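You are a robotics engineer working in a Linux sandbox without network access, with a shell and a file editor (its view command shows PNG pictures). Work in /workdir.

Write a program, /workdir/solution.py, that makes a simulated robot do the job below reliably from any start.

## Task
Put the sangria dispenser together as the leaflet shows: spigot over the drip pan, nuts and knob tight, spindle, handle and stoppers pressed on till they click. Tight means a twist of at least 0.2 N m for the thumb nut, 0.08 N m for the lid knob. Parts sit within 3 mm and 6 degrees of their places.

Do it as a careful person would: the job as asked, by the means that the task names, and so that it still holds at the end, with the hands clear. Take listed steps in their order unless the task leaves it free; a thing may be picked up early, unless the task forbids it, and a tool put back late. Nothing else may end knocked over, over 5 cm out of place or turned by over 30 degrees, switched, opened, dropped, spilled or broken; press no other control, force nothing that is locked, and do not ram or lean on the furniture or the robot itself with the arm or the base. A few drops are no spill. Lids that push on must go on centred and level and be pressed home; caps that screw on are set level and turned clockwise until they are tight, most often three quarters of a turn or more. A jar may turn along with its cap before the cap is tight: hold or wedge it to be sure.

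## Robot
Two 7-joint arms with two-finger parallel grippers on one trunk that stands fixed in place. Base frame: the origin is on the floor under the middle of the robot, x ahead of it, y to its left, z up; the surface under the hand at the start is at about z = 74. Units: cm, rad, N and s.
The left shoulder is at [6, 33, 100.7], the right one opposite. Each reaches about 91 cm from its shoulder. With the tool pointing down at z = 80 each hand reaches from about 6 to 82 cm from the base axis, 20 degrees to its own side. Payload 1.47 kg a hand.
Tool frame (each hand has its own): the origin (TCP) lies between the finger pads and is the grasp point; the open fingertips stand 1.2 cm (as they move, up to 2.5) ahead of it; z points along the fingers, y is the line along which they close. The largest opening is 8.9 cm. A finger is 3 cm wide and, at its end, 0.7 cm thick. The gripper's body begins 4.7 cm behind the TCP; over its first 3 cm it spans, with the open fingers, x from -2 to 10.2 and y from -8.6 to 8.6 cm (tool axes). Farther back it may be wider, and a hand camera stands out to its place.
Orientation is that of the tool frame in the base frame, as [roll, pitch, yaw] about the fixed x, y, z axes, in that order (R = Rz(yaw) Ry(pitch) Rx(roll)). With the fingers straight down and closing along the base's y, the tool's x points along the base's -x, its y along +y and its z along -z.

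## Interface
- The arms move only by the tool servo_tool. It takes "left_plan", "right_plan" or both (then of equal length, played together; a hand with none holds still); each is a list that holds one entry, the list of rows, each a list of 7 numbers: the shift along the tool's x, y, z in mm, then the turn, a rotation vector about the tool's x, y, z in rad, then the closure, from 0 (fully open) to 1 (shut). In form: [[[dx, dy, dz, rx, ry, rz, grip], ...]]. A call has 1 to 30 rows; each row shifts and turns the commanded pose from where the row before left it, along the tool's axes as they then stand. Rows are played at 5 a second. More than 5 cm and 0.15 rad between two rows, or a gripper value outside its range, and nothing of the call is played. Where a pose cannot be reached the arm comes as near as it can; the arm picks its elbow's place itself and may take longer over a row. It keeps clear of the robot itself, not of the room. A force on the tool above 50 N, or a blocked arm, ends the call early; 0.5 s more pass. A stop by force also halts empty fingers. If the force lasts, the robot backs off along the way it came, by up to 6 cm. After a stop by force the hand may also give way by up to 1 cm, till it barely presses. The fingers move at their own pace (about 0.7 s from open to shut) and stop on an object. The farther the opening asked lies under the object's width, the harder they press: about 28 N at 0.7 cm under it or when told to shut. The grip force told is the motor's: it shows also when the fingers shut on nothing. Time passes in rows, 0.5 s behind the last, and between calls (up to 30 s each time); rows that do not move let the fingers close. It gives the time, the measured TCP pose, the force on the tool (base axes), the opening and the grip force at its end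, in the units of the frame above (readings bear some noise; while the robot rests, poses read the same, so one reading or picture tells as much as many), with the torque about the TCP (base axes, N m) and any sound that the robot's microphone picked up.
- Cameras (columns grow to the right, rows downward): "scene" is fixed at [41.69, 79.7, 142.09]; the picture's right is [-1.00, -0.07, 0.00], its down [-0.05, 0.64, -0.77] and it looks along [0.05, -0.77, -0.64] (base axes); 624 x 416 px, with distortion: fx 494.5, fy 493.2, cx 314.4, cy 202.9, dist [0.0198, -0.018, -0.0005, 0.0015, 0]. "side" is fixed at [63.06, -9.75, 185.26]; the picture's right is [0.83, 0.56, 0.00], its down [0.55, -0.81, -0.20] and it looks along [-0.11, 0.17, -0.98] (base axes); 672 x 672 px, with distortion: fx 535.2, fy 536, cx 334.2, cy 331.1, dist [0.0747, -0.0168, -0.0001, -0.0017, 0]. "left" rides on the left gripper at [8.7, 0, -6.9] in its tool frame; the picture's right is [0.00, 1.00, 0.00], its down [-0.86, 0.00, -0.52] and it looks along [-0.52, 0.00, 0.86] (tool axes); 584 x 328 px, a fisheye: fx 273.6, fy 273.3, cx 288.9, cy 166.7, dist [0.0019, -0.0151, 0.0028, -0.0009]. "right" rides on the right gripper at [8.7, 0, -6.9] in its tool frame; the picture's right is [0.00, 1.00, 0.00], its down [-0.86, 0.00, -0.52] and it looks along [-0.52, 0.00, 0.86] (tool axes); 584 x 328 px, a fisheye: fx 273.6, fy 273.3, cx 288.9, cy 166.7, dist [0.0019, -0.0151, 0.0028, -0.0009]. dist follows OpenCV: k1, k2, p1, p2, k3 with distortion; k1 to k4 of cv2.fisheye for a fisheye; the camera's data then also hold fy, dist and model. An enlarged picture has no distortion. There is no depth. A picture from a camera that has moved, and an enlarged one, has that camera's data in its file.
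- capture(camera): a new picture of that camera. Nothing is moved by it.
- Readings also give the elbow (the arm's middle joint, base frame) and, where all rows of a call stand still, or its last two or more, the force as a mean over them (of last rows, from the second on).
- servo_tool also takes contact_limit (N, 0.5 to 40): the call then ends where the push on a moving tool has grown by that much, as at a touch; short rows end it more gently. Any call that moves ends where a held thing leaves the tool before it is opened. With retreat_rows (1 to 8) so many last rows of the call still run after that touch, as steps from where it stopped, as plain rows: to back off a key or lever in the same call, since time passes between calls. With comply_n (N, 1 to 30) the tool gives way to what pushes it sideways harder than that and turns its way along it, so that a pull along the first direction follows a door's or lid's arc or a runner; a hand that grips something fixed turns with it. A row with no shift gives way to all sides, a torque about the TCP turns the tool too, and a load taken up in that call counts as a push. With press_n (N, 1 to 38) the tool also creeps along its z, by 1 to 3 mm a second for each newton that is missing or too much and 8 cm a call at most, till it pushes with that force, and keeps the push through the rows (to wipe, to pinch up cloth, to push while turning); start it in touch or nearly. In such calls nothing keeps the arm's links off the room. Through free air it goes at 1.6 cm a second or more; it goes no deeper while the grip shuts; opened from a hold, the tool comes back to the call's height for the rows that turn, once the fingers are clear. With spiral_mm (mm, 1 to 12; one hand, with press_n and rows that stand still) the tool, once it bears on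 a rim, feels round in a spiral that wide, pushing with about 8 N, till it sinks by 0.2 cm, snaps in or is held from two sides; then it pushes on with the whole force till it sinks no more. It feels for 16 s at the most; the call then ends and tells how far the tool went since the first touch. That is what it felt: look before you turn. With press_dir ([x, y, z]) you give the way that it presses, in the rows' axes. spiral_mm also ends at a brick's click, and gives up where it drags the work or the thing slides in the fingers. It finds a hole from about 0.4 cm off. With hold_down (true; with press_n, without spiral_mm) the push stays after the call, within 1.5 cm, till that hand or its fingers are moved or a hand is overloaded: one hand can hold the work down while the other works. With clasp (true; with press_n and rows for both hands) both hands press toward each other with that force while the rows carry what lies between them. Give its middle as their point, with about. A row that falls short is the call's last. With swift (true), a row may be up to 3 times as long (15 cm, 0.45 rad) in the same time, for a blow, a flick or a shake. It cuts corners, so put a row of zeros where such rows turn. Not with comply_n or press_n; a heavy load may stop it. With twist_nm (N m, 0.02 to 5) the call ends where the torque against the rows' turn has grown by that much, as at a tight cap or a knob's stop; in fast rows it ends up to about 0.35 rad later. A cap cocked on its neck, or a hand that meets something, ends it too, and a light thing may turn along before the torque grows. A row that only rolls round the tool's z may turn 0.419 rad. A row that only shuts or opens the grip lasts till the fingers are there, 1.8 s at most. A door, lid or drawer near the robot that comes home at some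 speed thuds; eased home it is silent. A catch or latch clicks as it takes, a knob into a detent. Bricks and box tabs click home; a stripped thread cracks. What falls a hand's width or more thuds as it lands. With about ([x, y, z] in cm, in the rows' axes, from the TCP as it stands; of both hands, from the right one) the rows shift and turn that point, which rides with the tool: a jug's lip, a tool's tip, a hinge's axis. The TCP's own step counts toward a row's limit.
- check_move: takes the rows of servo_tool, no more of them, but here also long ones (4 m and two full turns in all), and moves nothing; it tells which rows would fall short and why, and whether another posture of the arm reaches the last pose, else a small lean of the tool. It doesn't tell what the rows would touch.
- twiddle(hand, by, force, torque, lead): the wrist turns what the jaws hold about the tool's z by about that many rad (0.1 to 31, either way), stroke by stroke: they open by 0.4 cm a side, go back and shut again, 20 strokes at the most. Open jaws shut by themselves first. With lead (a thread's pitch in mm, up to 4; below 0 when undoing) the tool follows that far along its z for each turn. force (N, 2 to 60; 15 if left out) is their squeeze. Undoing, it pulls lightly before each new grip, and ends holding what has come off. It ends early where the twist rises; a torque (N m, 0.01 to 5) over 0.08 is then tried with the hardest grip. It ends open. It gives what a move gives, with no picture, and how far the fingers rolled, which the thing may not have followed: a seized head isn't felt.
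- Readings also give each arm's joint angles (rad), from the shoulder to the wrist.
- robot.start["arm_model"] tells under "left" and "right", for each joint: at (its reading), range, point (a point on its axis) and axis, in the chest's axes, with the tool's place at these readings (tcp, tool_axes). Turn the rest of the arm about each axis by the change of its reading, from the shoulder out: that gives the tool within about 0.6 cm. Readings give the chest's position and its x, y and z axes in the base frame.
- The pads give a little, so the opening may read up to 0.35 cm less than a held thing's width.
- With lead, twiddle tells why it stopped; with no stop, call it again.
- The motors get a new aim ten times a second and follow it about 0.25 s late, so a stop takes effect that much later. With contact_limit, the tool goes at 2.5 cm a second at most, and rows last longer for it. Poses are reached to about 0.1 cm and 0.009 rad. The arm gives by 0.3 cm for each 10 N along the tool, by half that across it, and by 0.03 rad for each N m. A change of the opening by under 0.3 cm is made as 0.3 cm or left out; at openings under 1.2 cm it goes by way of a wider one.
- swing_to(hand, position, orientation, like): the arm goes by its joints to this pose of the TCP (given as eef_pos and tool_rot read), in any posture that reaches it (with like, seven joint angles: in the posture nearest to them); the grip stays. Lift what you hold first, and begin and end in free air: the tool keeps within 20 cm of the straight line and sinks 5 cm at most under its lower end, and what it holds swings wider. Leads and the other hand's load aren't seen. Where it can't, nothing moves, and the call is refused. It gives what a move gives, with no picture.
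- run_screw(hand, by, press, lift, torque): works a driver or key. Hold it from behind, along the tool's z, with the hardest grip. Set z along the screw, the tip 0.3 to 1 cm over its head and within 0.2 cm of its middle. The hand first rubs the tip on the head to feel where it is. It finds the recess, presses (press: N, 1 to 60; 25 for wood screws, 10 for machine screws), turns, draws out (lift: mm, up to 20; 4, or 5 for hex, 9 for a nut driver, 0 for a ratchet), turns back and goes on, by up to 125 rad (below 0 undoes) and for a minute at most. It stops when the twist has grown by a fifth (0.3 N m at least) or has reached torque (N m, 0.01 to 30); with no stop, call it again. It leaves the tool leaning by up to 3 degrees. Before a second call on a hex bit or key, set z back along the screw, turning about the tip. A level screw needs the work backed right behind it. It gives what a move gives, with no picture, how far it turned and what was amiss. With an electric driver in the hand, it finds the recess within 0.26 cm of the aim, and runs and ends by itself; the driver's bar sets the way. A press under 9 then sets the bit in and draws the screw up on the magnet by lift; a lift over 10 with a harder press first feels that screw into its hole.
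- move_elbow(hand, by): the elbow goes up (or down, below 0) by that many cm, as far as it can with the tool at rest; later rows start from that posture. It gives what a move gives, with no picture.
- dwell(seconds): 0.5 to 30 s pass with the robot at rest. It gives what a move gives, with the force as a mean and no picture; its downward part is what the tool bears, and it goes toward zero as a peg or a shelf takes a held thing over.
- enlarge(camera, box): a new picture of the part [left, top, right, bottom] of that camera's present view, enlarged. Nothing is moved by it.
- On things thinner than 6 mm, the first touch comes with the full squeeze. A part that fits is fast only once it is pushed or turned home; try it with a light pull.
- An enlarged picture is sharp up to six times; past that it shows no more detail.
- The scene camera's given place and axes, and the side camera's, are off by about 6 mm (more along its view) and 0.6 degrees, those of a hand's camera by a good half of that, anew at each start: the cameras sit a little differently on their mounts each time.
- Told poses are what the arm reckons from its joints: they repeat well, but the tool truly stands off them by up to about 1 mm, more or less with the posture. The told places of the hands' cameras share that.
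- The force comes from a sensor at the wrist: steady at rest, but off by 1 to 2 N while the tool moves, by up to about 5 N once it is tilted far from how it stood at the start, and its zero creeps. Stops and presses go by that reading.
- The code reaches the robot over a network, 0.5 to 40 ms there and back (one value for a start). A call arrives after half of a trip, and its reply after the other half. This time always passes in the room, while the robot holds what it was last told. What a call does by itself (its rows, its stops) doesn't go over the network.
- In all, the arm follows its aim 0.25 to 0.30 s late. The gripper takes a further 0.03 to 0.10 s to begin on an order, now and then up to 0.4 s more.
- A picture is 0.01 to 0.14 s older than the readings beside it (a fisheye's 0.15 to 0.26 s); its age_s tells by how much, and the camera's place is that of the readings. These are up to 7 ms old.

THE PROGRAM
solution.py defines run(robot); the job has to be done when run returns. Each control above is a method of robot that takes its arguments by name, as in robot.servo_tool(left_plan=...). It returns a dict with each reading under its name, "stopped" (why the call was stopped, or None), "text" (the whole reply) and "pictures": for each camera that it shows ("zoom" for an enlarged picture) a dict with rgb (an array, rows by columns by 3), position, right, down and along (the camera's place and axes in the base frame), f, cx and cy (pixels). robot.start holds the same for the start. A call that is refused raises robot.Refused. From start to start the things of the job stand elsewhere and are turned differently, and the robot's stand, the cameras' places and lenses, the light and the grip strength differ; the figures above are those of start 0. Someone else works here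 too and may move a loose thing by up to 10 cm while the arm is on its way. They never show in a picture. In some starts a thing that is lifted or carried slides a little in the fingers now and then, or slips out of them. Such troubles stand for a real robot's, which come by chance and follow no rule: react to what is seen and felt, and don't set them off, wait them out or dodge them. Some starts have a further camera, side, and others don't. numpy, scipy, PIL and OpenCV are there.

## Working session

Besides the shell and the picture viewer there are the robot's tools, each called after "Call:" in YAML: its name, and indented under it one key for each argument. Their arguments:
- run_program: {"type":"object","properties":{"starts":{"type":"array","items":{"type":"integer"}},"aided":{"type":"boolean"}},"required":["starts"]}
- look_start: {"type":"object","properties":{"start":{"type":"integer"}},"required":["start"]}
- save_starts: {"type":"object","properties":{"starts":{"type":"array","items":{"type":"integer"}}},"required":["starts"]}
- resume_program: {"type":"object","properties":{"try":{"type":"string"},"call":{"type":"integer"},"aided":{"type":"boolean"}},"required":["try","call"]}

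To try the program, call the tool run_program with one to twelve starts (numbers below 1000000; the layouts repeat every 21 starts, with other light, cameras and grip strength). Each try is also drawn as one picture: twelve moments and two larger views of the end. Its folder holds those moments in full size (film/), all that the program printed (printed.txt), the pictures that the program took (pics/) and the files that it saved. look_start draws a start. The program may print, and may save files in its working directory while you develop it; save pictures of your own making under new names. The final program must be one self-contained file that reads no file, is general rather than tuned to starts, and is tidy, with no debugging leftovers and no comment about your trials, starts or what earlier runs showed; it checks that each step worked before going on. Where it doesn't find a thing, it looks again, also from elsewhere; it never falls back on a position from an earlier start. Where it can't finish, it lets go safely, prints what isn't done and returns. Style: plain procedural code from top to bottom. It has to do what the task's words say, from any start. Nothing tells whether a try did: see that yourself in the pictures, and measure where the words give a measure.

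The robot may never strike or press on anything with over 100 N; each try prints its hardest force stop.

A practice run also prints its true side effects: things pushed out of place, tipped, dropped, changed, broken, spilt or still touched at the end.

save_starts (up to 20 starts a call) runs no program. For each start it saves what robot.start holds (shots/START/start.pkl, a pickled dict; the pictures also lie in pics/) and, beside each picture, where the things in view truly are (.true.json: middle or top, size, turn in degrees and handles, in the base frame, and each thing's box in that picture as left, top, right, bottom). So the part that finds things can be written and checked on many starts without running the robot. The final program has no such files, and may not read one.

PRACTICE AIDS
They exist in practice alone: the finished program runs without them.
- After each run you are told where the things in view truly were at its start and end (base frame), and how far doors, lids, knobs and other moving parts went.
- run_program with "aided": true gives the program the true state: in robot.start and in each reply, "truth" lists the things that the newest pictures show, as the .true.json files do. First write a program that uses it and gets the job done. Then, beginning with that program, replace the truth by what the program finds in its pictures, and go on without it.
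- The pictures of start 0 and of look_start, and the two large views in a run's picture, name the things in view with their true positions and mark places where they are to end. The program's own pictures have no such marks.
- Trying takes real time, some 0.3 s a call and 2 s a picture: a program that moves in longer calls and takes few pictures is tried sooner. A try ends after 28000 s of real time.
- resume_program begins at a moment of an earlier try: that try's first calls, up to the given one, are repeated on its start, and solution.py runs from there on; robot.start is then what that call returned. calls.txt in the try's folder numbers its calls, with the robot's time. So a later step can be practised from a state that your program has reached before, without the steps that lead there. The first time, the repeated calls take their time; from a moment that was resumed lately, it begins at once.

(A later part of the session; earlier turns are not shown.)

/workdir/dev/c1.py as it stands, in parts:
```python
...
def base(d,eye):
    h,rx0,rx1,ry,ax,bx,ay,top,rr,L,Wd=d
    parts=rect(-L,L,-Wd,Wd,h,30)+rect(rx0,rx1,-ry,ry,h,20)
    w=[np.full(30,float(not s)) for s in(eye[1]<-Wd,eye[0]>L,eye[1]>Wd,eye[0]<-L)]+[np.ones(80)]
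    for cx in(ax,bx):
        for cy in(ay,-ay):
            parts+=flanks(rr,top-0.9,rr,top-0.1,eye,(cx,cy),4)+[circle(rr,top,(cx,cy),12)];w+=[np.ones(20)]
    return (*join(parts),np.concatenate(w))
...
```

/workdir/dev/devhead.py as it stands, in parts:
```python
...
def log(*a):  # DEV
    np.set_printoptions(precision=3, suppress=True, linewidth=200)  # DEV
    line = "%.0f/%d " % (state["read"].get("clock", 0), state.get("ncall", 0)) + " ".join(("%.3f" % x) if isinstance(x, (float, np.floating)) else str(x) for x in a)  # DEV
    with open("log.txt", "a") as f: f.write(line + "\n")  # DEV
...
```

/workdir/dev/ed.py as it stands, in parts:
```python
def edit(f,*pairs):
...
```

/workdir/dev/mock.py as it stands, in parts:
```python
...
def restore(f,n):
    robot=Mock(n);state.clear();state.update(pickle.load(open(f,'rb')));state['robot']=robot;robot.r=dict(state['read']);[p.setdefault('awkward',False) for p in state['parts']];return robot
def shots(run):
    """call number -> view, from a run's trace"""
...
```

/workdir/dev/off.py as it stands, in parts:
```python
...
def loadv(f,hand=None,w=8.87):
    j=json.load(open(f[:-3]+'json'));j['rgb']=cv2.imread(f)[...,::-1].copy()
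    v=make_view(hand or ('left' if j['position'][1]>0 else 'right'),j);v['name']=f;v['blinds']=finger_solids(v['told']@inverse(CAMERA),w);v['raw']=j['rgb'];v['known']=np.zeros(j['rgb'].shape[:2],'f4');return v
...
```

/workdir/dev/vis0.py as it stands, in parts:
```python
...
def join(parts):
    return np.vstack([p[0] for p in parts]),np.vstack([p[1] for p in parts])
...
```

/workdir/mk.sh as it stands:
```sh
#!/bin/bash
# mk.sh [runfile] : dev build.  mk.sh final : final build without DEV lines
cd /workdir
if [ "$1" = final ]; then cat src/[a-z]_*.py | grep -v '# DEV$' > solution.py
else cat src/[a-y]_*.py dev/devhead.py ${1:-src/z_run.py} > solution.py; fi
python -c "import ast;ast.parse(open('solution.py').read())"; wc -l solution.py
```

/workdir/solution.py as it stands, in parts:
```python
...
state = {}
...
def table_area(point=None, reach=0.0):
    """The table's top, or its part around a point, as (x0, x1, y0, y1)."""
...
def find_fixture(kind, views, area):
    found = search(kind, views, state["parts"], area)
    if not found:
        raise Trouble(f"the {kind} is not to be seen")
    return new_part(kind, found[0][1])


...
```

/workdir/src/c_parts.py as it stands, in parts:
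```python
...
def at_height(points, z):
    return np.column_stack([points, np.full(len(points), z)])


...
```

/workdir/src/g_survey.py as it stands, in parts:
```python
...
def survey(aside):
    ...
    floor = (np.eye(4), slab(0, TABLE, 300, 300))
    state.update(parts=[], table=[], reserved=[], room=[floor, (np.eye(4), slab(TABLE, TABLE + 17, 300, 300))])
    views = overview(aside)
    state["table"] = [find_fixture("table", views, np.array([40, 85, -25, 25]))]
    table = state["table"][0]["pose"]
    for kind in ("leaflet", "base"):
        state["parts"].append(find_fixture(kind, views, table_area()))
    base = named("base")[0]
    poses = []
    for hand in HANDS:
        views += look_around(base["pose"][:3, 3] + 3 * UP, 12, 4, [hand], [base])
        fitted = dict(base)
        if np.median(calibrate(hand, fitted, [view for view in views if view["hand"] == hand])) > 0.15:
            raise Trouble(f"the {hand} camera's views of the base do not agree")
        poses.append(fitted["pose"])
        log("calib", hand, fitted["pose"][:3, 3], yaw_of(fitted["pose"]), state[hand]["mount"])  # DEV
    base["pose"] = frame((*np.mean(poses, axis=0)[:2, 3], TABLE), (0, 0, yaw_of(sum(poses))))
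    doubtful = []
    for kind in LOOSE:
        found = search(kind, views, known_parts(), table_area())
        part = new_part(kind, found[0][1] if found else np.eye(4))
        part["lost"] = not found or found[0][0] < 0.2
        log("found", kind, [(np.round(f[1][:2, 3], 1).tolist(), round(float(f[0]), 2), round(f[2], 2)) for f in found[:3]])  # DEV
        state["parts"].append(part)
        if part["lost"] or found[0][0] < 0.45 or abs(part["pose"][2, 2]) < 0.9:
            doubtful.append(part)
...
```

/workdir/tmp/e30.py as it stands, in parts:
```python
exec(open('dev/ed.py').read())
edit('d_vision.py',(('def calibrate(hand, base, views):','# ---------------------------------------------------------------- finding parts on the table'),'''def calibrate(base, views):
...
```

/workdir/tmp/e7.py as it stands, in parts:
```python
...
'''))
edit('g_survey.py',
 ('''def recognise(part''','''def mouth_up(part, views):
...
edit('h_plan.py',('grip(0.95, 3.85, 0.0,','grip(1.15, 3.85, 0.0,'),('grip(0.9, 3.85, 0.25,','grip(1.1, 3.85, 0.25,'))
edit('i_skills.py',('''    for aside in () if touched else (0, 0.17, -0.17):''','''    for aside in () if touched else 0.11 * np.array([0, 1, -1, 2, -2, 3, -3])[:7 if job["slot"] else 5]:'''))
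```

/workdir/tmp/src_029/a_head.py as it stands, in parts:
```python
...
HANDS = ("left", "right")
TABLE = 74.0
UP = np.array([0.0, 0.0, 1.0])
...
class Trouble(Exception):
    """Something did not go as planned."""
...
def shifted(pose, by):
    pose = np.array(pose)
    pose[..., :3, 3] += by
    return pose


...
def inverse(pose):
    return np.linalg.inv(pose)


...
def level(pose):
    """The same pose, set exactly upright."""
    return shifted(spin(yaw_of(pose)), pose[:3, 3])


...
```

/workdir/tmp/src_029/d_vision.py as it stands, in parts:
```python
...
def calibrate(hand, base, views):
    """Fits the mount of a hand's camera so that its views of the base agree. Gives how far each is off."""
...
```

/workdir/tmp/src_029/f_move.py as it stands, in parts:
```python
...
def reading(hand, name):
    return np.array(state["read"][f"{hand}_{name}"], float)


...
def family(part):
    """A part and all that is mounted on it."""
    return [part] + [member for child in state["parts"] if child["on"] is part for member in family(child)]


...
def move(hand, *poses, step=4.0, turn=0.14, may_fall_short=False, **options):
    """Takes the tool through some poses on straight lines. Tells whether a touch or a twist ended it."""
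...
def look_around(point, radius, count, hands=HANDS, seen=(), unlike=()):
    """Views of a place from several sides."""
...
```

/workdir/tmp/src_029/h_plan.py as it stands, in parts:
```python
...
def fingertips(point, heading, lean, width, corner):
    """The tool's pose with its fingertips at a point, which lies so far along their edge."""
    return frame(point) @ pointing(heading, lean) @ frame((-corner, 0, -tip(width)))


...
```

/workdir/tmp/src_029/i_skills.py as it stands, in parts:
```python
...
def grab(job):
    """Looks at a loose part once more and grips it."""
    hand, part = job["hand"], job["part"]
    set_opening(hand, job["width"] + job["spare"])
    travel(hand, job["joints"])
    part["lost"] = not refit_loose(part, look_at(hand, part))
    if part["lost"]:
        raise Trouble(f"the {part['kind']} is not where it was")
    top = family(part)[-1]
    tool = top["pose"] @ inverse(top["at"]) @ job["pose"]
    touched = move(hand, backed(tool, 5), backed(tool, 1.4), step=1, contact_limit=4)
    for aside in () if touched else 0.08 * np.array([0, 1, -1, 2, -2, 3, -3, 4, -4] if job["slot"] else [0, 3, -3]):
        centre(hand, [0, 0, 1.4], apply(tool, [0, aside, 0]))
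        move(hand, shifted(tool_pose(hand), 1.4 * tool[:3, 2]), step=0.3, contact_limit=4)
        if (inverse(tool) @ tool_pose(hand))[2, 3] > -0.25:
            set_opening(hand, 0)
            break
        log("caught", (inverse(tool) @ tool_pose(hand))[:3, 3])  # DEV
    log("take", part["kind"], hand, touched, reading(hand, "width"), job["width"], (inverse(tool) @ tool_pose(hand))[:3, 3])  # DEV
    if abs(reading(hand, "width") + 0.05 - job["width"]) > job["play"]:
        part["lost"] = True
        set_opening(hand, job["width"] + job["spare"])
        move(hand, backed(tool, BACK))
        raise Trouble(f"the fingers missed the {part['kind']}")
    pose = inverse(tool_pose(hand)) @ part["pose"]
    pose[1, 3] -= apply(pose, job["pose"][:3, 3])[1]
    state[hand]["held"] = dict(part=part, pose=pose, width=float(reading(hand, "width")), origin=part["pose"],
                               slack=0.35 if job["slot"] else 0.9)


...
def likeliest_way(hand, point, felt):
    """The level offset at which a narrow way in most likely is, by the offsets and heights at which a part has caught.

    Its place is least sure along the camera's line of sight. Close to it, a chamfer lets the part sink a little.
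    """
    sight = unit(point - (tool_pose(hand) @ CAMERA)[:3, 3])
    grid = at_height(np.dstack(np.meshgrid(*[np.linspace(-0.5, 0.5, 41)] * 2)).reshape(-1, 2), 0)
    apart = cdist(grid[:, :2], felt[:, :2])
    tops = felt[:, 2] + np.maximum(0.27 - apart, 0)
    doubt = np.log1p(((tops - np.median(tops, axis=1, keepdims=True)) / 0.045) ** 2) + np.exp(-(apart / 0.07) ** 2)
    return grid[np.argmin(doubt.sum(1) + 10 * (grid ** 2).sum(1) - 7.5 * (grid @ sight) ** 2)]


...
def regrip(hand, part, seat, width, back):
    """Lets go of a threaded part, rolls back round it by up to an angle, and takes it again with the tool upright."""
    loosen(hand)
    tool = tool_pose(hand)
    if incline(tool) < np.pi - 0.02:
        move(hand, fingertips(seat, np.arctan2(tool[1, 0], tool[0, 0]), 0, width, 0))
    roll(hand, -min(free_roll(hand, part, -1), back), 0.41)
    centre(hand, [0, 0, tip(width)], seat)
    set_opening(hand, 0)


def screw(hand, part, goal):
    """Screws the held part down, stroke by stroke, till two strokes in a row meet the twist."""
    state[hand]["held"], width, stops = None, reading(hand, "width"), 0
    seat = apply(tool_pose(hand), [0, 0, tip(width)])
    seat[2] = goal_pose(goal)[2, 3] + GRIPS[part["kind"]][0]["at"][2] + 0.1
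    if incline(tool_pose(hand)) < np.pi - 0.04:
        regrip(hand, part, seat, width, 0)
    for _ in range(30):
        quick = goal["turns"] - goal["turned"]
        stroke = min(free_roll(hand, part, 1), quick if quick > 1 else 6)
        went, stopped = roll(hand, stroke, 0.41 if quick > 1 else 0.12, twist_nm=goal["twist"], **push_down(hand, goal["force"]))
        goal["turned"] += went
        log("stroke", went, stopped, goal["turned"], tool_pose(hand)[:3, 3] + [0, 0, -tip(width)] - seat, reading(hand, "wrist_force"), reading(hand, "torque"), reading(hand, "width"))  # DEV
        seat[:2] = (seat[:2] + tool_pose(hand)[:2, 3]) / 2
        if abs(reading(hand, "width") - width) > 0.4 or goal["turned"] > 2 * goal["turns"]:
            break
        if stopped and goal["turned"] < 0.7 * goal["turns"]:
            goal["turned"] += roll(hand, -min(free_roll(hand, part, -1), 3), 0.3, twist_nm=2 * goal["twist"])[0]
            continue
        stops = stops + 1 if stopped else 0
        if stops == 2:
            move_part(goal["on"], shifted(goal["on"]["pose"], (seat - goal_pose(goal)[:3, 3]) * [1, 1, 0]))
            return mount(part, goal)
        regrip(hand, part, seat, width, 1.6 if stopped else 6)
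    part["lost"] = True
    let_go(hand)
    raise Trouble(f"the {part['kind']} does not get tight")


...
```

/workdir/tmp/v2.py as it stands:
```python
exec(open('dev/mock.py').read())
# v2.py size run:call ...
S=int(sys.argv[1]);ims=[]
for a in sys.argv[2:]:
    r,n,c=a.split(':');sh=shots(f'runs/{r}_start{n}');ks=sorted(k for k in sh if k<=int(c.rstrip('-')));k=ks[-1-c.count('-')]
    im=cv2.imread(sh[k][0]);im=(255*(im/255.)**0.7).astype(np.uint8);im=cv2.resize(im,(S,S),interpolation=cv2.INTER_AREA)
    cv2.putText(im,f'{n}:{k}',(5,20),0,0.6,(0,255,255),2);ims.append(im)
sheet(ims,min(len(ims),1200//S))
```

```bash
cd /workdir; export OMP_NUM_THREADS=1; grep -n "JOB grate\|refit pan\|refit grate\|confirm pan\|take grate" runs/029_start72/log.txt | cut -c1-170 | head -14; grep -n "JOB grate\|refit pan\|refit grate\|confirm pan\|take grate" runs/029_start76/log.txt | cut -c1-170 | head -14;  python tmp/v2.py 400 029:72:662 029:72:663 029:72:760 029:76:758 029:76:759 029:76:859
```

```text
197:849/537 JOB grate -> pan left cost 1.074 tilt 0.000 lean 0.000 [ 50.693 -12.232  74.   ] [ 34.132 -13.213  74.4  ]
200:860/545 confirm pan True [ 34.138 -13.235  74.   ] [-0. -0.  1.]
201:864/549 refit grate 0.720 True [ 0.006  0.002 -0.   ] [-0.     0.    -0.004]
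202:871/552 take grate left False 4.8 4.800 [-0.013 -0.016  0.002]
203:876/556 refit grate 0.780 True [-0.084  0.121 -0.186] [ 0.  0. -0.]
204:876/556 refit grate 0.810 False [-0.004  0.051 -0.047] [ 0.01   0.006 -0.001]
206:876/557 refit pan 0.650 True [ 0.052  0.042 -0.   ] [-0.    -0.     0.014]
218:934/612 refit grate 0.780 True [-0.07   0.106 -0.048] [0. 0. 0.]
219:934/612 refit grate 0.800 False [-0.001  0.049 -0.042] [0.008 0.003 0.002]
221:934/613 refit pan 0.660 True [ 0.113 -0.129 -0.   ] [ 0.    -0.     0.008]
233:986/662 refit grate 0.780 True [ 0.023  0.106 -0.132] [0. 0. 0.]
234:986/662 refit grate 0.790 False [-0.003  0.039 -0.035] [0.006 0.004 0.002]
236:986/663 refit pan 0.640 True [ 0.152 -0.25  -0.   ] [-0.     0.    -0.006]
249:1039/711 refit grate 0.780 True [ 0.017  0.057 -0.1  ] [ 0. -0.  0.]
44:130/69 refit pan 0.630 True [-0.003  0.11  -0.   ] [ 0.     0.    -0.006]
46:148/78 refit pan 0.690 True [ 0.067  0.091 -0.097] [ 0. -0.  0.]
47:148/78 refit pan 0.710 False [-0.014  0.014 -0.009] [0.003 0.005 0.005]
50:157/87 refit pan 0.630 True [-0.052  0.091 -0.   ] [0.    0.    0.004]
219:959/613 JOB grate -> None right cost 4.790 tilt 0.000 lean 0.900 [ 58.861 -20.241  74.   ] [52.57  16.912 74.   ]
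220:965/618 refit grate 0.870 True [-0.072  0.085  0.   ] [ 0.    -0.    -0.005]
221:975/624 take grate right False 4.8 4.800 [ 0.033 -0.034 -0.04 ]
222:988/631 refit grate 0.760 True [0.04  0.075 0.089] [ 0. -0.  0.]
223:988/631 refit grate 0.760 False [ 0.007  0.016 -0.007] [ 0.002 -0.005 -0.002]
226:999/640 refit grate 0.910 True [ 0.042  0.043 -0.   ] [-0.    -0.     0.008]
227:999/640 JOB grate -> pan right cost 1.517 tilt 0.000 lean 0.080 [52.611 16.956 74.   ] [ 74.918 -26.597  74.4  ]
231:1005/647 confirm pan True [ 74.979 -26.457  74.   ] [-0. -0.  1.]
232:1012/652 refit grate 0.850 True [0.021 0.004 0.   ] [ 0.    -0.     0.002]
233:1020/656 take grate right False 4.8 4.800 [ 0.066  0.021 -0.061]
```

View /workdir/tmp/a.png

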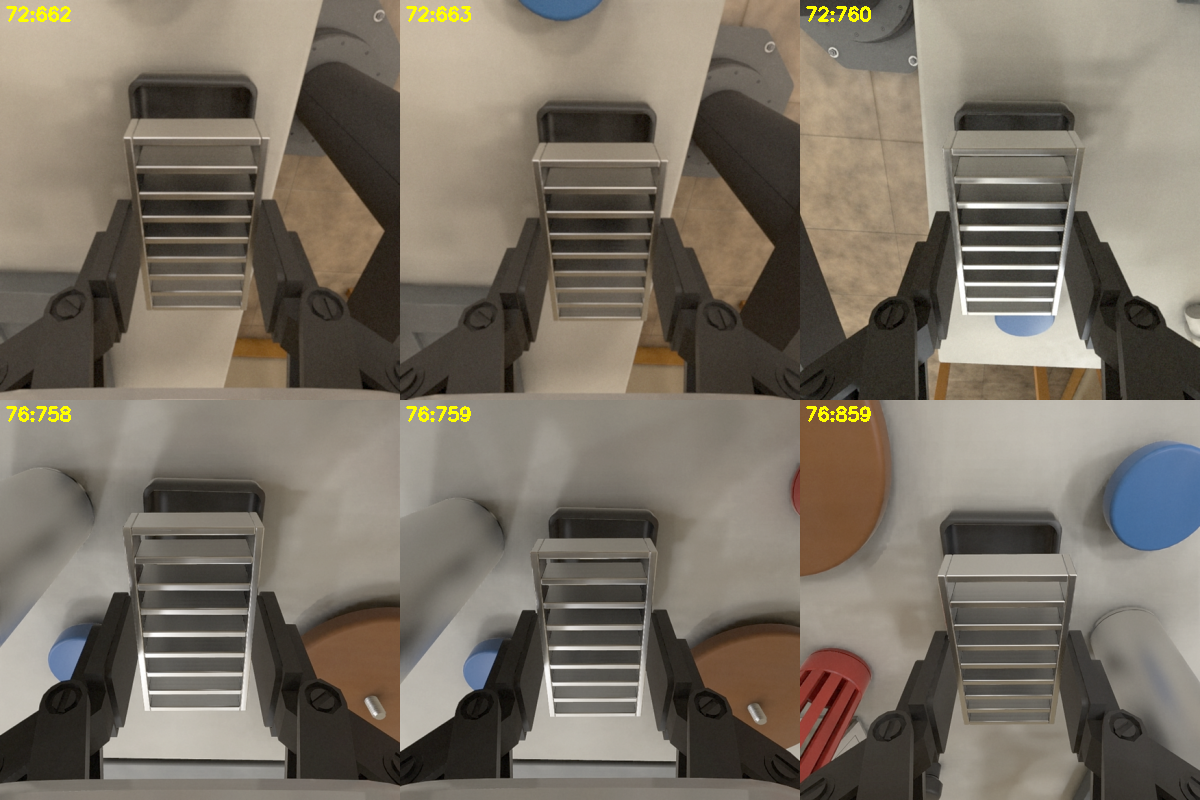

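```bash
cd /workdir; cat > tmp/s4.py <<'E'
import re,glob,sys,numpy as np
kind=sys.argv[1]
for f in sorted(glob.glob('runs/02[569]_start*/log.txt')):
    on=False;s=''
    for l in open(f):
        if ' JOB ' in l:
            on=f'JOB {kind} ->' in l and '-> None' not in l
            if on: s+='\n'+f[5:16]+' '+l.split('->')[1].split()[1][0]+' lean'+l.split('lean')[1].split()[0][:5]+' '
        if not on: continue
        if ' slid ' in l: s+='|'
        if ' refit ' in l and ' refit '+kind not in l and s.endswith('|'):
            v=[float(x) for x in re.findall(r'-?\d+\.\d*',l.split('refit')[1])];s+=f'h({v[1]:.2f},{v[2]:.2f},{v[6]:.3f}) '
        if ' sink ' in l:
            v=[float(x) for x in re.findall(r'-?\d+\.\d*',l.split('sink')[1])];s+=f'{v[2]:.2f} ' if v[2]>float(sys.argv[2]) else f'IN({v[0]:.2f},{v[1]:.2f},{v[2]:.2f}) '
    print(re.sub(r'(?<!\d)0\.','.',s.strip('\n'))[:330])
E
python tmp/s4.py grate 0.82
```

```text
025_start41 r lean.000 |h(.04,.22,-.003) 1.23 IN(.05,-.20,.43) 
025_start42 r lean.000 |h(.06,-.08,.013) 1.28 1.29 1.30 1.27 1.28 1.27 1.30 1.29 1.28 1.26 1.28 |h(.03,-.02,-.004) IN(.03,.05,.45) 
025_start43 l lean.000 |h(.05,.13,-.004) 1.44 1.42 1.42 1.43 1.43 IN(.15,-.29,.52) 

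025_start45 l lean.000 
025_start45 l lean.000 |h(-.00,.21,-.001) 1.06 IN(-.07,-.20,.26) 
025_start46 r lean.000 |h(-.02,.26,-.044) 1.25 1.23 1.24 1.24 1.23 1.23 1.25 1.26 1.24 1.24 1.26 |h(.15,.02,.006) 1.15 1.21 1.19 1.16 1.18 1.20 1.18 1.17 1.16 1.17 1.16 |h(.08,-.01,.006) 1.13 1.16 1.13 1.15 1.13 1.15 1.10 1.17 1.16 1.14 1.15 |IN(-.04,.08,.06) 
025_start46 r lean.000 |h(-.20,.11,.004) IN(.06,-.04,.44) 
025_start47 r lean.080 |h(-.07,.05,-.003) IN(-.01,.01,.40) 
025_start48 l lean.000 |h(.05,.09,-.004) 1.19 IN(-.02,-.23,.44) 
025_start49 l lean.000 |h(.08,.10,.001) 1.22 IN(-.03,-.19,.38) 
025_start50 r lean.000 |h(-.09,-.02,-.007) 1.29 IN(.21,.03,.47) 
026_start51 l lean.000 |h(-.05,.03,.001) IN(-.00,-.03,.23) 
026_start52 r lean.000 |h(-.02,.07,-.002) IN(.05,.04,.43) 
026_start53 r lean.000 |h(-.12,.08,.010) IN(.05,.01,.44) 
026_start54 l lean.000 |h(.02,-.01,-.002) IN(.01,-.01,.26) 
026_start55 r lean.080 |h(-.04,-.05,-.003) IN(.02,.02,.37) 
026_start56 r lean.000 |h(-.05,-.01,-.001) IN(.10,-.00,.54) 
026_start57 r lean.000 |h(-.04,.08,-.004) IN(-.02,-.03,.55) 
026_start58 r lean.000 |h(-.10,.06,.003) IN(.02,-.04,.38) 
026_start59 l lean.080 |h(-.01,.02,.004) 1.13 1.13 IN(-.05,.16,.24) 
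026_start60 r lean.000 |h(-.22,-.03,.007) IN(.00,-.01,.44) 
026_start65 r lean.000 |h(-.11,.00,.002) IN(.06,-.01,.39) 

029_start67 r lean.000 |h(-.07,-.05,.006) IN(.08,-.06,.53) 
029_start68 r lean.080 |h(-.08,.03,.001) IN(.03,.01,.47) 
029_start69 l lean.000 |h(-.02,-.05,-.000) IN(.01,-.10,.38) 
029_start70 l lean.000 |h(-.01,-.02,-.001) IN(.04,.05,.27) 
029_start71 r lean.000 |h(-.04,-.04,-.026) 1.33 1.34 IN(.13,-.02,.53) 
029_start72 l lean.000 |h(.05,.04,.014) 1.11 1.14 1.13 1.10 1.14 1.11 1.15 1.14 1.13 1.12 1.15 |h(.11,-.13,.008) 1.18 1.20 1.18 1.20 1.19 1.20 1.20 1.19 1.20 1.20 1.18 |h(.15,-.25,-.006) 1.15 1.15 1.14 1.15 1.14 1.15 1.16 1.14 1.15 1.14 1.14 |IN(.08,.01,-.09) 
029_start72 r lean.000 |h(.09,-.04,.025) IN(.07,.02,.44) 
029_start73 r lean.000 |h(.04,-.01,-.004) 1.19 1.21 IN(.03,-.09,.45) 
029_start74 r lean.000 |h(-.02,.17,.005) IN(.02,.01,.40) 
029_start75 l lean.000 |h(.12,-.00,-.002) IN(.02,-.07,.26) 
029_start76 r lean.080 |h(-.21,-.05,.006) 1.15 1.15 1.16 1.17 1.13 1.15 1.14 1.13 1.14 1.13 1.13 |h(.08,.08,.028) 1.10 1.10 1.09 1.10 1.11 1.13 1.11 1.11 1.09 1.11 1.09 |h(.09,-.05,-.015) 1.21 1.17 1.20 1.20 1.19 1.18 1.20 1.18 1.19 1.20 1.21 |IN(.08,.04,.00) 
029_start76 r lean.080 |h(.09,-.13,.001) 1.12 IN(.09,-.00,.43) 
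029_start77 r lean.000 |h(-.00,.00,.004) 1.18 1.23 1.22 1.20 1.22 IN(.22,.08,.30) 
029_start78 r lean.000 |h(-.11,.16,-.008) IN(.02,-.03,.39) 
```

```bash
cd /workdir; cat > tmp/s5.py <<'E'
import re,glob,numpy as np,collections
D=collections.defaultdict(list)
for f in sorted(glob.glob('runs/02[69]_start*/log.txt')):
    for l in open(f):
        if ' check ' in l:
            t=l.split(' check ')[1].split();k=' '.join(t[:-3]);D[k].append([float(x) for x in t[-3:]])
for k,v in D.items():
    v=np.array(v);print(k,len(v),'q',np.round(np.sort(v[:,0])[:6],2),np.round(np.median(v[:,0]),2),'rise',np.round(np.percentile(v[:,1],[0,5,50,95,100]),2))
E
python tmp/s5.py; python tmp/s4.py handle 0.65 | tail -26 | cut -c1-200; python tmp/s4.py spindle 1.3 | tail -27 | cut -c1-200
```

```text
leg 95 q [0.29 0.36 0.4  0.42 0.44 0.45] 0.76 rise [-0.87 -0.36 -0.19  0.09  0.32]
shelf 23 q [0.42 0.49 0.71 0.73 0.73 0.75] 0.87 rise [-0.06 -0.03  0.02  0.14  0.17]
grate 46 q [0.73 0.75 0.77 0.77 0.78 0.8 ] 0.92 rise [-0.18 -0.12 -0.04  0.08  0.13]
pan 23 q [0.71 0.71 0.72 0.74 0.74 0.76] 0.83 rise [-0.22 -0.18 -0.02  0.04  0.11]
jar 24 q [0.53 0.54 0.56 0.56 0.57 0.57] 0.66 rise [-0.2  -0.13 -0.04  0.22  0.28]
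spindle 23 q [0.32 0.38 0.62 0.64 0.65 0.66] 0.75 rise [-0.65 -0.23  0.12  0.19  0.2 ]
handle 24 q [0.43 0.45 0.45 0.46 0.47 0.49] 0.6 rise [-1.37 -1.03  0.26  0.42  0.44]
ice tube 21 q [0.47 0.56 0.56 0.64 0.68 0.68] 0.8 rise [-0.25 -0.23 -0.13  0.04  0.05]
basket 21 q [0.39 0.44 0.47 0.68 0.71 0.73] 0.79 rise [-0.49 -0.22 -0.12  0.07  0.16]
blue stopper 21 q [0.56 0.61 0.63 0.65 0.68 0.72] 0.79 rise [-0.12 -0.01  0.13  0.26  0.27]
red stopper 21 q [0.57 0.59 0.64 0.65 0.66 0.69] 0.77 rise [-0.28 -0.06  0.05  0.12  0.13]
lid 21 q [0.48 0.54 0.55 0.63 0.63 0.64] 0.74 rise [-0.52 -0.15 -0.04  0.03  0.1 ]
knob 1 q [0.8] 0.8 rise [-0.04 -0.04 -0.04 -0.04 -0.04]
025_start49 r lean.300 |h(-.00,-.05,-.000) .96 IN(-.10,-.00,.41) 
025_start50 r lean.750 |h(.03,.03,-.000) .96 .83 .66 .65 .86 .83 .86 .73 .85 .73 .85 |h(-.07,-.07,.000) IN(-.01,-.03,.51) 
026_start51 r lean.600 |h(.01,.04,.000) IN(.00,.06,.27) 
026_start52 r lean.750 |h(.11,-.00,-.000) IN(.03,-.00,.31) 
026_start53 r lean.450 |h(-.02,-.01,-.002) IN(.05,.01,-.06) 
026_start54 l lean.900 |h(.00,-.00,.000) .77 .90 .78 .92 .74 .96 .82 .98 .87 .94 .99 |h(-.08,.05,-.000) IN(.01,-.07,.12) 
026_start55 r lean.900 |h(-.02,-.02,-.000) .95 .99 .91 .82 .99 .99 .98 IN(-.01,-.17,.27) 
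026_start56 r lean.600 |h(.04,.04,.001) IN(-.09,.03,-.21) 

026_start58 r lean.300 |h(.15,-.05,-.012) IN(-.00,-.03,-.09) 
026_start59 l lean.750 |h(-.02,.01,-.000) .96 .93 .99 1.00 .99 .76 1.03 .96 .97 1.01 .98 |h(.03,-.01,-.000) .92 .92 .95 .93 .91 IN(.13,.32,.17) 
026_start60 r lean.900 |h(.06,.03,-.000) 1.00 1.07 IN(-.01,-.17,.34) 
026_start65 r lean.750 |h(.11,.06,-.000) .87 .98 1.02 1.06 .92 1.07 1.11 1.06 1.04 1.02 1.06 |h(.13,.08,-.000) .83 1.03 .84 .85 1.03 1.00 1.00 1.01 1.01 IN(-.08,-.17,.27) 

029_start67 l lean.750 |h(.07,-.11,-.000) 1.42 1.41 1.43 1.44 1.33 1.40 1.40 1.26 IN(-.54,-.41,.51) 
029_start68 l lean.900 |h(-.01,.02,-.000) IN(-.02,-.08,.19) 
029_start69 r lean.300 |h(-.03,.02,.000) IN(-.01,-.01,.61) 
029_start70 r lean.300 |h(-.00,-.05,.000) IN(.02,.03,.21) 
029_start71 r lean.750 |h(.00,.00,.000) IN(-.00,.03,.13) 
029_start72 r lean.600 |h(.01,.05,-.000) .82 .91 .95 IN(.09,-.04,.30) 
029_start73 r lean.750 |h(-.05,.01,-.000) IN(.04,.02,.20) 
029_start74 r lean.450 |h(-.01,.08,.000) IN(.01,.02,-.19) 
029_start75 l lean.750 |h(.05,-.03,.000) .82 IN(-.05,-.14,.28) 
029_start76 r lean.900 |h(-.14,-.12,.000) .74 .89 .84 IN(-.03,-.17,.11) 
029_start77 r lean.750 |h(.00,.00,.000) .85 1.00 IN(-.05,.13,.24) 
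029_start78 r lean.750 |h(.05,.03,-.000) .87 .93 .87 1.02 .88 IN(-.04,.06,.31) 
025_start48 r lean.600 |h(-.10,-.07,-.003) IN(.05,-.00,.15) 
025_start49 r lean.750 |h(-.08,-.06,-.007) IN(-.01,.04,.48) 
025_start50 l lean.600 |h(-.02,.02,-.000) IN(.01,-.04,.47) 
026_start51 r lean.750 |h(-.06,.04,.004) IN(-.05,.04,.32) 
026_start52 r lean.150 |h(.10,.02,-.000) IN(.01,-.00,.56) 
026_start53 l lean.600 |h(.11,-.19,-.015) IN(.01,-.02,.98) 
026_start54 l lean.750 |h(.01,.09,.008) IN(-.01,-.03,.24) 
026_start55 r lean.600 |h(-.00,-.08,-.004) IN(.01,-.04,.33) 
026_start56 l lean.750 |h(.07,.01,-.018) IN(.02,.01,.21) 
026_start57 l lean.600 
026_start58 l lean.750 |h(.00,.04,.001) IN(-.01,-.08,.32) 
026_start59 r lean.900 |h(.01,.08,-.001) IN(-.01,-.05,.19) 
026_start60 r lean.600 |h(-.08,-.04,-.000) IN(.00,-.00,.71) 
026_start65 l lean.750 |h(.00,.01,-.000) IN(.04,-.01,.30) 

029_start67 r lean.750 |h(.23,-.19,.027) 1.75 1.68 1.73 IN(.15,-.23,.17) 
029_start68 r lean.750 |h(.18,-.22,.011) 1.92 1.79 IN(-.16,.20,.27) 
029_start69 l lean.750 |h(-.14,-.30,-.020) IN(-.01,-.04,.29) 
029_start70 r lean.750 |h(-.02,-.04,.002) IN(-.01,-.04,.32) 
029_start71 l lean.750 |h(-.08,-.02,-.002) 1.40 1.56 IN(.02,.11,.25) 
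029_start72 r lean.750 |h(.13,-.05,-.000) 1.34 IN(-.02,-.01,.37) 
029_start73 l lean.900 |h(-.15,-.01,.004) IN(-.02,.03,.23) 
029_start74 l lean.600 |h(-.07,-.06,-.002) IN(-.01,.00,.24) 
029_start75 l lean.750 |h(.11,-.03,-.001) IN(.05,.01,.17) 
029_start76 r lean.600 |h(.18,-.09,-.006) IN(.02,-.03,.23) 
029_start77 l lean.600 |h(.06,.02,.000) IN(-.04,-.06,.30) 
029_start78 l lean.600 |h(.02,.04,-.000) 1.63 1.76 IN(-.10,.06,.37) 
```

```bash
cd /workdir; python tmp/e30.py; cat > tmp/e31.py <<'E'
exec(open('dev/ed.py').read())
edit('g_survey.py',(('    poses = []\n    for hand in HANDS:\n        views += look_around','    doubtful = []'),'''    for hand in HANDS:
        views += look_around(base["pose"][:3, 3] + 3 * UP, 12, 4, [hand], [base])
    if not calibrate(base, views):
        raise Trouble("the views of the base do not agree")
    base["pose"] = level(shifted(base["pose"], (TABLE - base["pose"][2, 3]) * UP))
'''))
edit('i_skills.py',
('''    top = family(part)[-1]
    tool = top["pose"] @ inverse(top["at"]) @ job["pose"]
''','''    top = family(part)[-1]
    tool = (part["pose"] if top is part else top["pose"] @ inverse(top["at"])) @ job["pose"]
'''),
('''    grid = at_height(np.dstack(np.meshgrid(*[np.linspace(-0.5, 0.5, 41)] * 2)).reshape(-1, 2), 0)
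''','''    grid = at_height(np.dstack(np.meshgrid(*[np.linspace(-0.5, 0.5, 41)] * 2)).reshape(-1, 2), 0)
    grid = grid[np.linalg.norm(grid, axis=1) < 0.45]
'''),
('''        move(hand, fingertips(seat, np.arctan2(tool[1, 0], tool[0, 0]), 0, width, 0))
''','''        move(hand, fingertips(seat, np.arctan2(tool[1, 0], tool[0, 0]), 0, width, 0), may_fall_short=True)
'''),
('''    for _ in range(30):
        quick = goal["turns"] - goal["turned"]
''','''    for _ in range(30):
        if abs(reading(hand, "width") - width) > 0.4:
            break
        quick = goal["turns"] - goal["turned"]
'''))
E
python tmp/e31.py; cat src/a_head.py; grep -n "def level" -A4 src/*.py
```

```text
"""Assembles the sangria dispenser in the order of its leaflet.

Lengths are in cm and poses are 4 x 4 matrices in the base frame. The parts are found by fitting
their edges to the hand cameras' pictures, and every move is planned against a model of the table.
"""
import cv2
import numpy as np
from scipy import ndimage
from scipy.sparse.csgraph import dijkstra
from scipy.spatial.distance import cdist
from scipy.spatial.transform import Rotation

HANDS = ("left", "right")
TABLE = 74.0
UP = np.array([0.0, 0.0, 1.0])
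OPEN = 8.87
STRETCHED = 0.5  # the elbow joint, where the arm is all but straight

state = {}


class Trouble(Exception):
    """Something did not go as planned."""


# ---------------------------------------------------------------- poses

def unit(v):
    return v / np.maximum(np.linalg.norm(v, axis=-1, keepdims=True), 1e-9)


def frame(position=(0, 0, 0), turn=(0, 0, 0)):
    """The pose at a position, turned by a rotation vector."""
    pose = np.eye(4)
    pose[:3, :3] = cv2.Rodrigues(np.array(turn, float))[0]
    pose[:3, 3] = position
    return pose


def spin(angle):
    return frame(turn=(0, 0, angle))


def shifted(pose, by):
    pose = np.array(pose)
    pose[..., :3, 3] += by
    return pose


def backed(tools, by):
    return tools @ frame((0, 0, -by))


def inverse(pose):
    return np.linalg.inv(pose)


def apply(pose, points):
    return np.asarray(points, float) @ np.swapaxes(pose[..., :3, :3], -1, -2) + (
        pose[..., None, :3, 3] if np.ndim(points) > 1 else pose[..., :3, 3])


def rotvec(pose):
    return Rotation.from_matrix(pose[..., :3, :3]).as_rotvec()


def wrap(angle):
    return (angle + np.pi) % (2 * np.pi) - np.pi


def yaw_of(pose):
    return np.arctan2(pose[1, 0] - pose[0, 1], pose[0, 0] + pose[1, 1])


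def incline(pose):
    """The angle between a pose's z axis and the vertical."""
    return np.arccos(np.clip(pose[2, 2], -1, 1))


def level(pose):
    """The same pose, set exactly upright."""
    return shifted(spin(yaw_of(pose)), pose[:3, 3])


def pointing(heading, lean):
    """A tool that points down, its camera toward the heading, the fingers leaning that way."""
    return spin(heading) @ frame(turn=(0, -lean, 0)) @ np.diag([1.0, -1.0, -1.0, 1.0])
src/a_head.py:80:def level(pose):
src/a_head.py-81-    """The same pose, set exactly upright."""
src/a_head.py-82-    return shifted(spin(yaw_of(pose)), pose[:3, 3])
src/a_head.py-83-
src/a_head.py-84-
```

```bash
cd /workdir; export OMP_NUM_THREADS=1 OPENBLAS_NUM_THREADS=1; cat > tmp/c4.py <<'E'
exec(open('dev/mock.py').read())
VERBOSE=True
for run in sys.argv[1:]:
    n=int(run.split('start')[1]);restore(run+'/s0.pkl',n)
    sh=shots(run);views=[loadv(*sh[k]) for k in sorted(sh)[:16]]
    for h in HANDS: state[h]['mount']=np.zeros(6)
    state['parts']=[p for p in state['parts'] if p['kind']=='leaflet']
    base=find_fixture('base',views[:8],table_area());print(calibrate(base,views))
E
python tmp/c4.py runs/029_start67 runs/026_start5{3,4,5,6,7,9} runs/025_start4{1,2,3,8} | cut -c1-260; ./mk.sh && python -c "import ast;ast.parse(open('solution.py').read())"; rm -rf tmp/src_030; cp -r src tmp/src_030
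```

```text
calib [53.022 -5.11  73.912] [ 0.233 -0.064  0.148  0.01   0.009  0.003] [-0.207  0.195 -0.098  0.003  0.004 -0.   ] [0.042 0.041 0.044 0.017 0.022 0.062 0.014 0.023 0.014 0.057 0.041 0.027]
True
calib [ 52.049 -12.869  73.947] [ 0.033  0.296 -0.334  0.003  0.008 -0.002] [-0.089  0.093 -0.539 -0.     0.003  0.003] [0.037 0.035 0.036 0.035 0.019 0.059 0.027 0.032 0.016 0.022 0.033 0.023]
True
calib [52.423  6.22  73.962] [ 0.188  0.164  0.385 -0.004 -0.003 -0.002] [ 0.138  0.096  0.476 -0.006  0.009 -0.005] [0.017 0.035 0.022 0.021 0.025 0.028 0.039 0.021 0.022 0.02  0.055 0.033]
True
calib [64.271 -3.212 74.016] [-0.358  0.139 -1.284  0.001  0.009  0.001] [-0.178 -0.131  0.066  0.002  0.003  0.004] [0.032 0.028 0.056 0.04  0.031 0.105 0.048 0.028 0.013 0.027 0.041 0.052]
True
calib [55.58  -7.665 73.999] [ 0.129  0.32  -0.018 -0.004  0.002 -0.005] [-0.025  0.134  0.329 -0.004 -0.     0.004] [0.03  0.03  0.028 0.042 0.017 0.024 0.048 0.017 0.028 0.053 0.032 0.028]
True
calib [ 54.852 -16.843  73.952] [ 0.232 -0.163 -0.438 -0.002 -0.005  0.001] [-0.005 -0.04   0.564  0.007  0.002 -0.002] [0.033 0.014 0.033 0.023 0.039 0.023 0.031 0.025 0.017 0.031 0.022 0.045]
True
calib [54.014  1.083 73.916] [-0.135  0.386  0.73  -0.002  0.004  0.002] [-0.377 -0.271  0.227 -0.006  0.002 -0.007] [0.052 0.151 0.035 0.023 0.037 0.078 0.03  0.062 0.046 0.064 0.058 0.051]
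True
calib [50.798 -7.632 73.92 ] [-0.327 -0.07  -0.261 -0.003 -0.    -0.001] [ 0.09  -0.039  0.107  0.006 -0.003  0.007] [0.031 0.011 0.03  0.01  0.014 0.07  0.06  0.033 0.012 0.064 0.03  0.028]
True
calib [52.79   0.833 73.892] [ 0.028 -0.126  0.129 -0.006  0.006  0.002] [-0.025  0.155 -0.08   0.005 -0.001  0.001] [0.035 0.051 0.038 0.04  0.024 0.035 0.052 0.037 0.075 0.087 0.059 0.153]
True
calib [58.771  5.593 73.928] [-0.477  0.062 -0.597  0.002 -0.002  0.006] [-0.209 -0.217 -0.463 -0.001  0.01  -0.003] [0.018 0.015 0.034 0.019 0.034 0.081 0.037 0.023 0.033 0.056 0.052 0.024]
True
calib [55.888  2.385 73.939] [ 0.147  0.111  0.555 -0.     0.002 -0.   ] [-0.102 -0.307 -0.321 -0.001  0.005 -0.004] [0.023 0.217 0.039 0.192 0.046 0.136 0.087 0.019 0.031 0.04  0.041 0.082]
True
2254 solution.py
```

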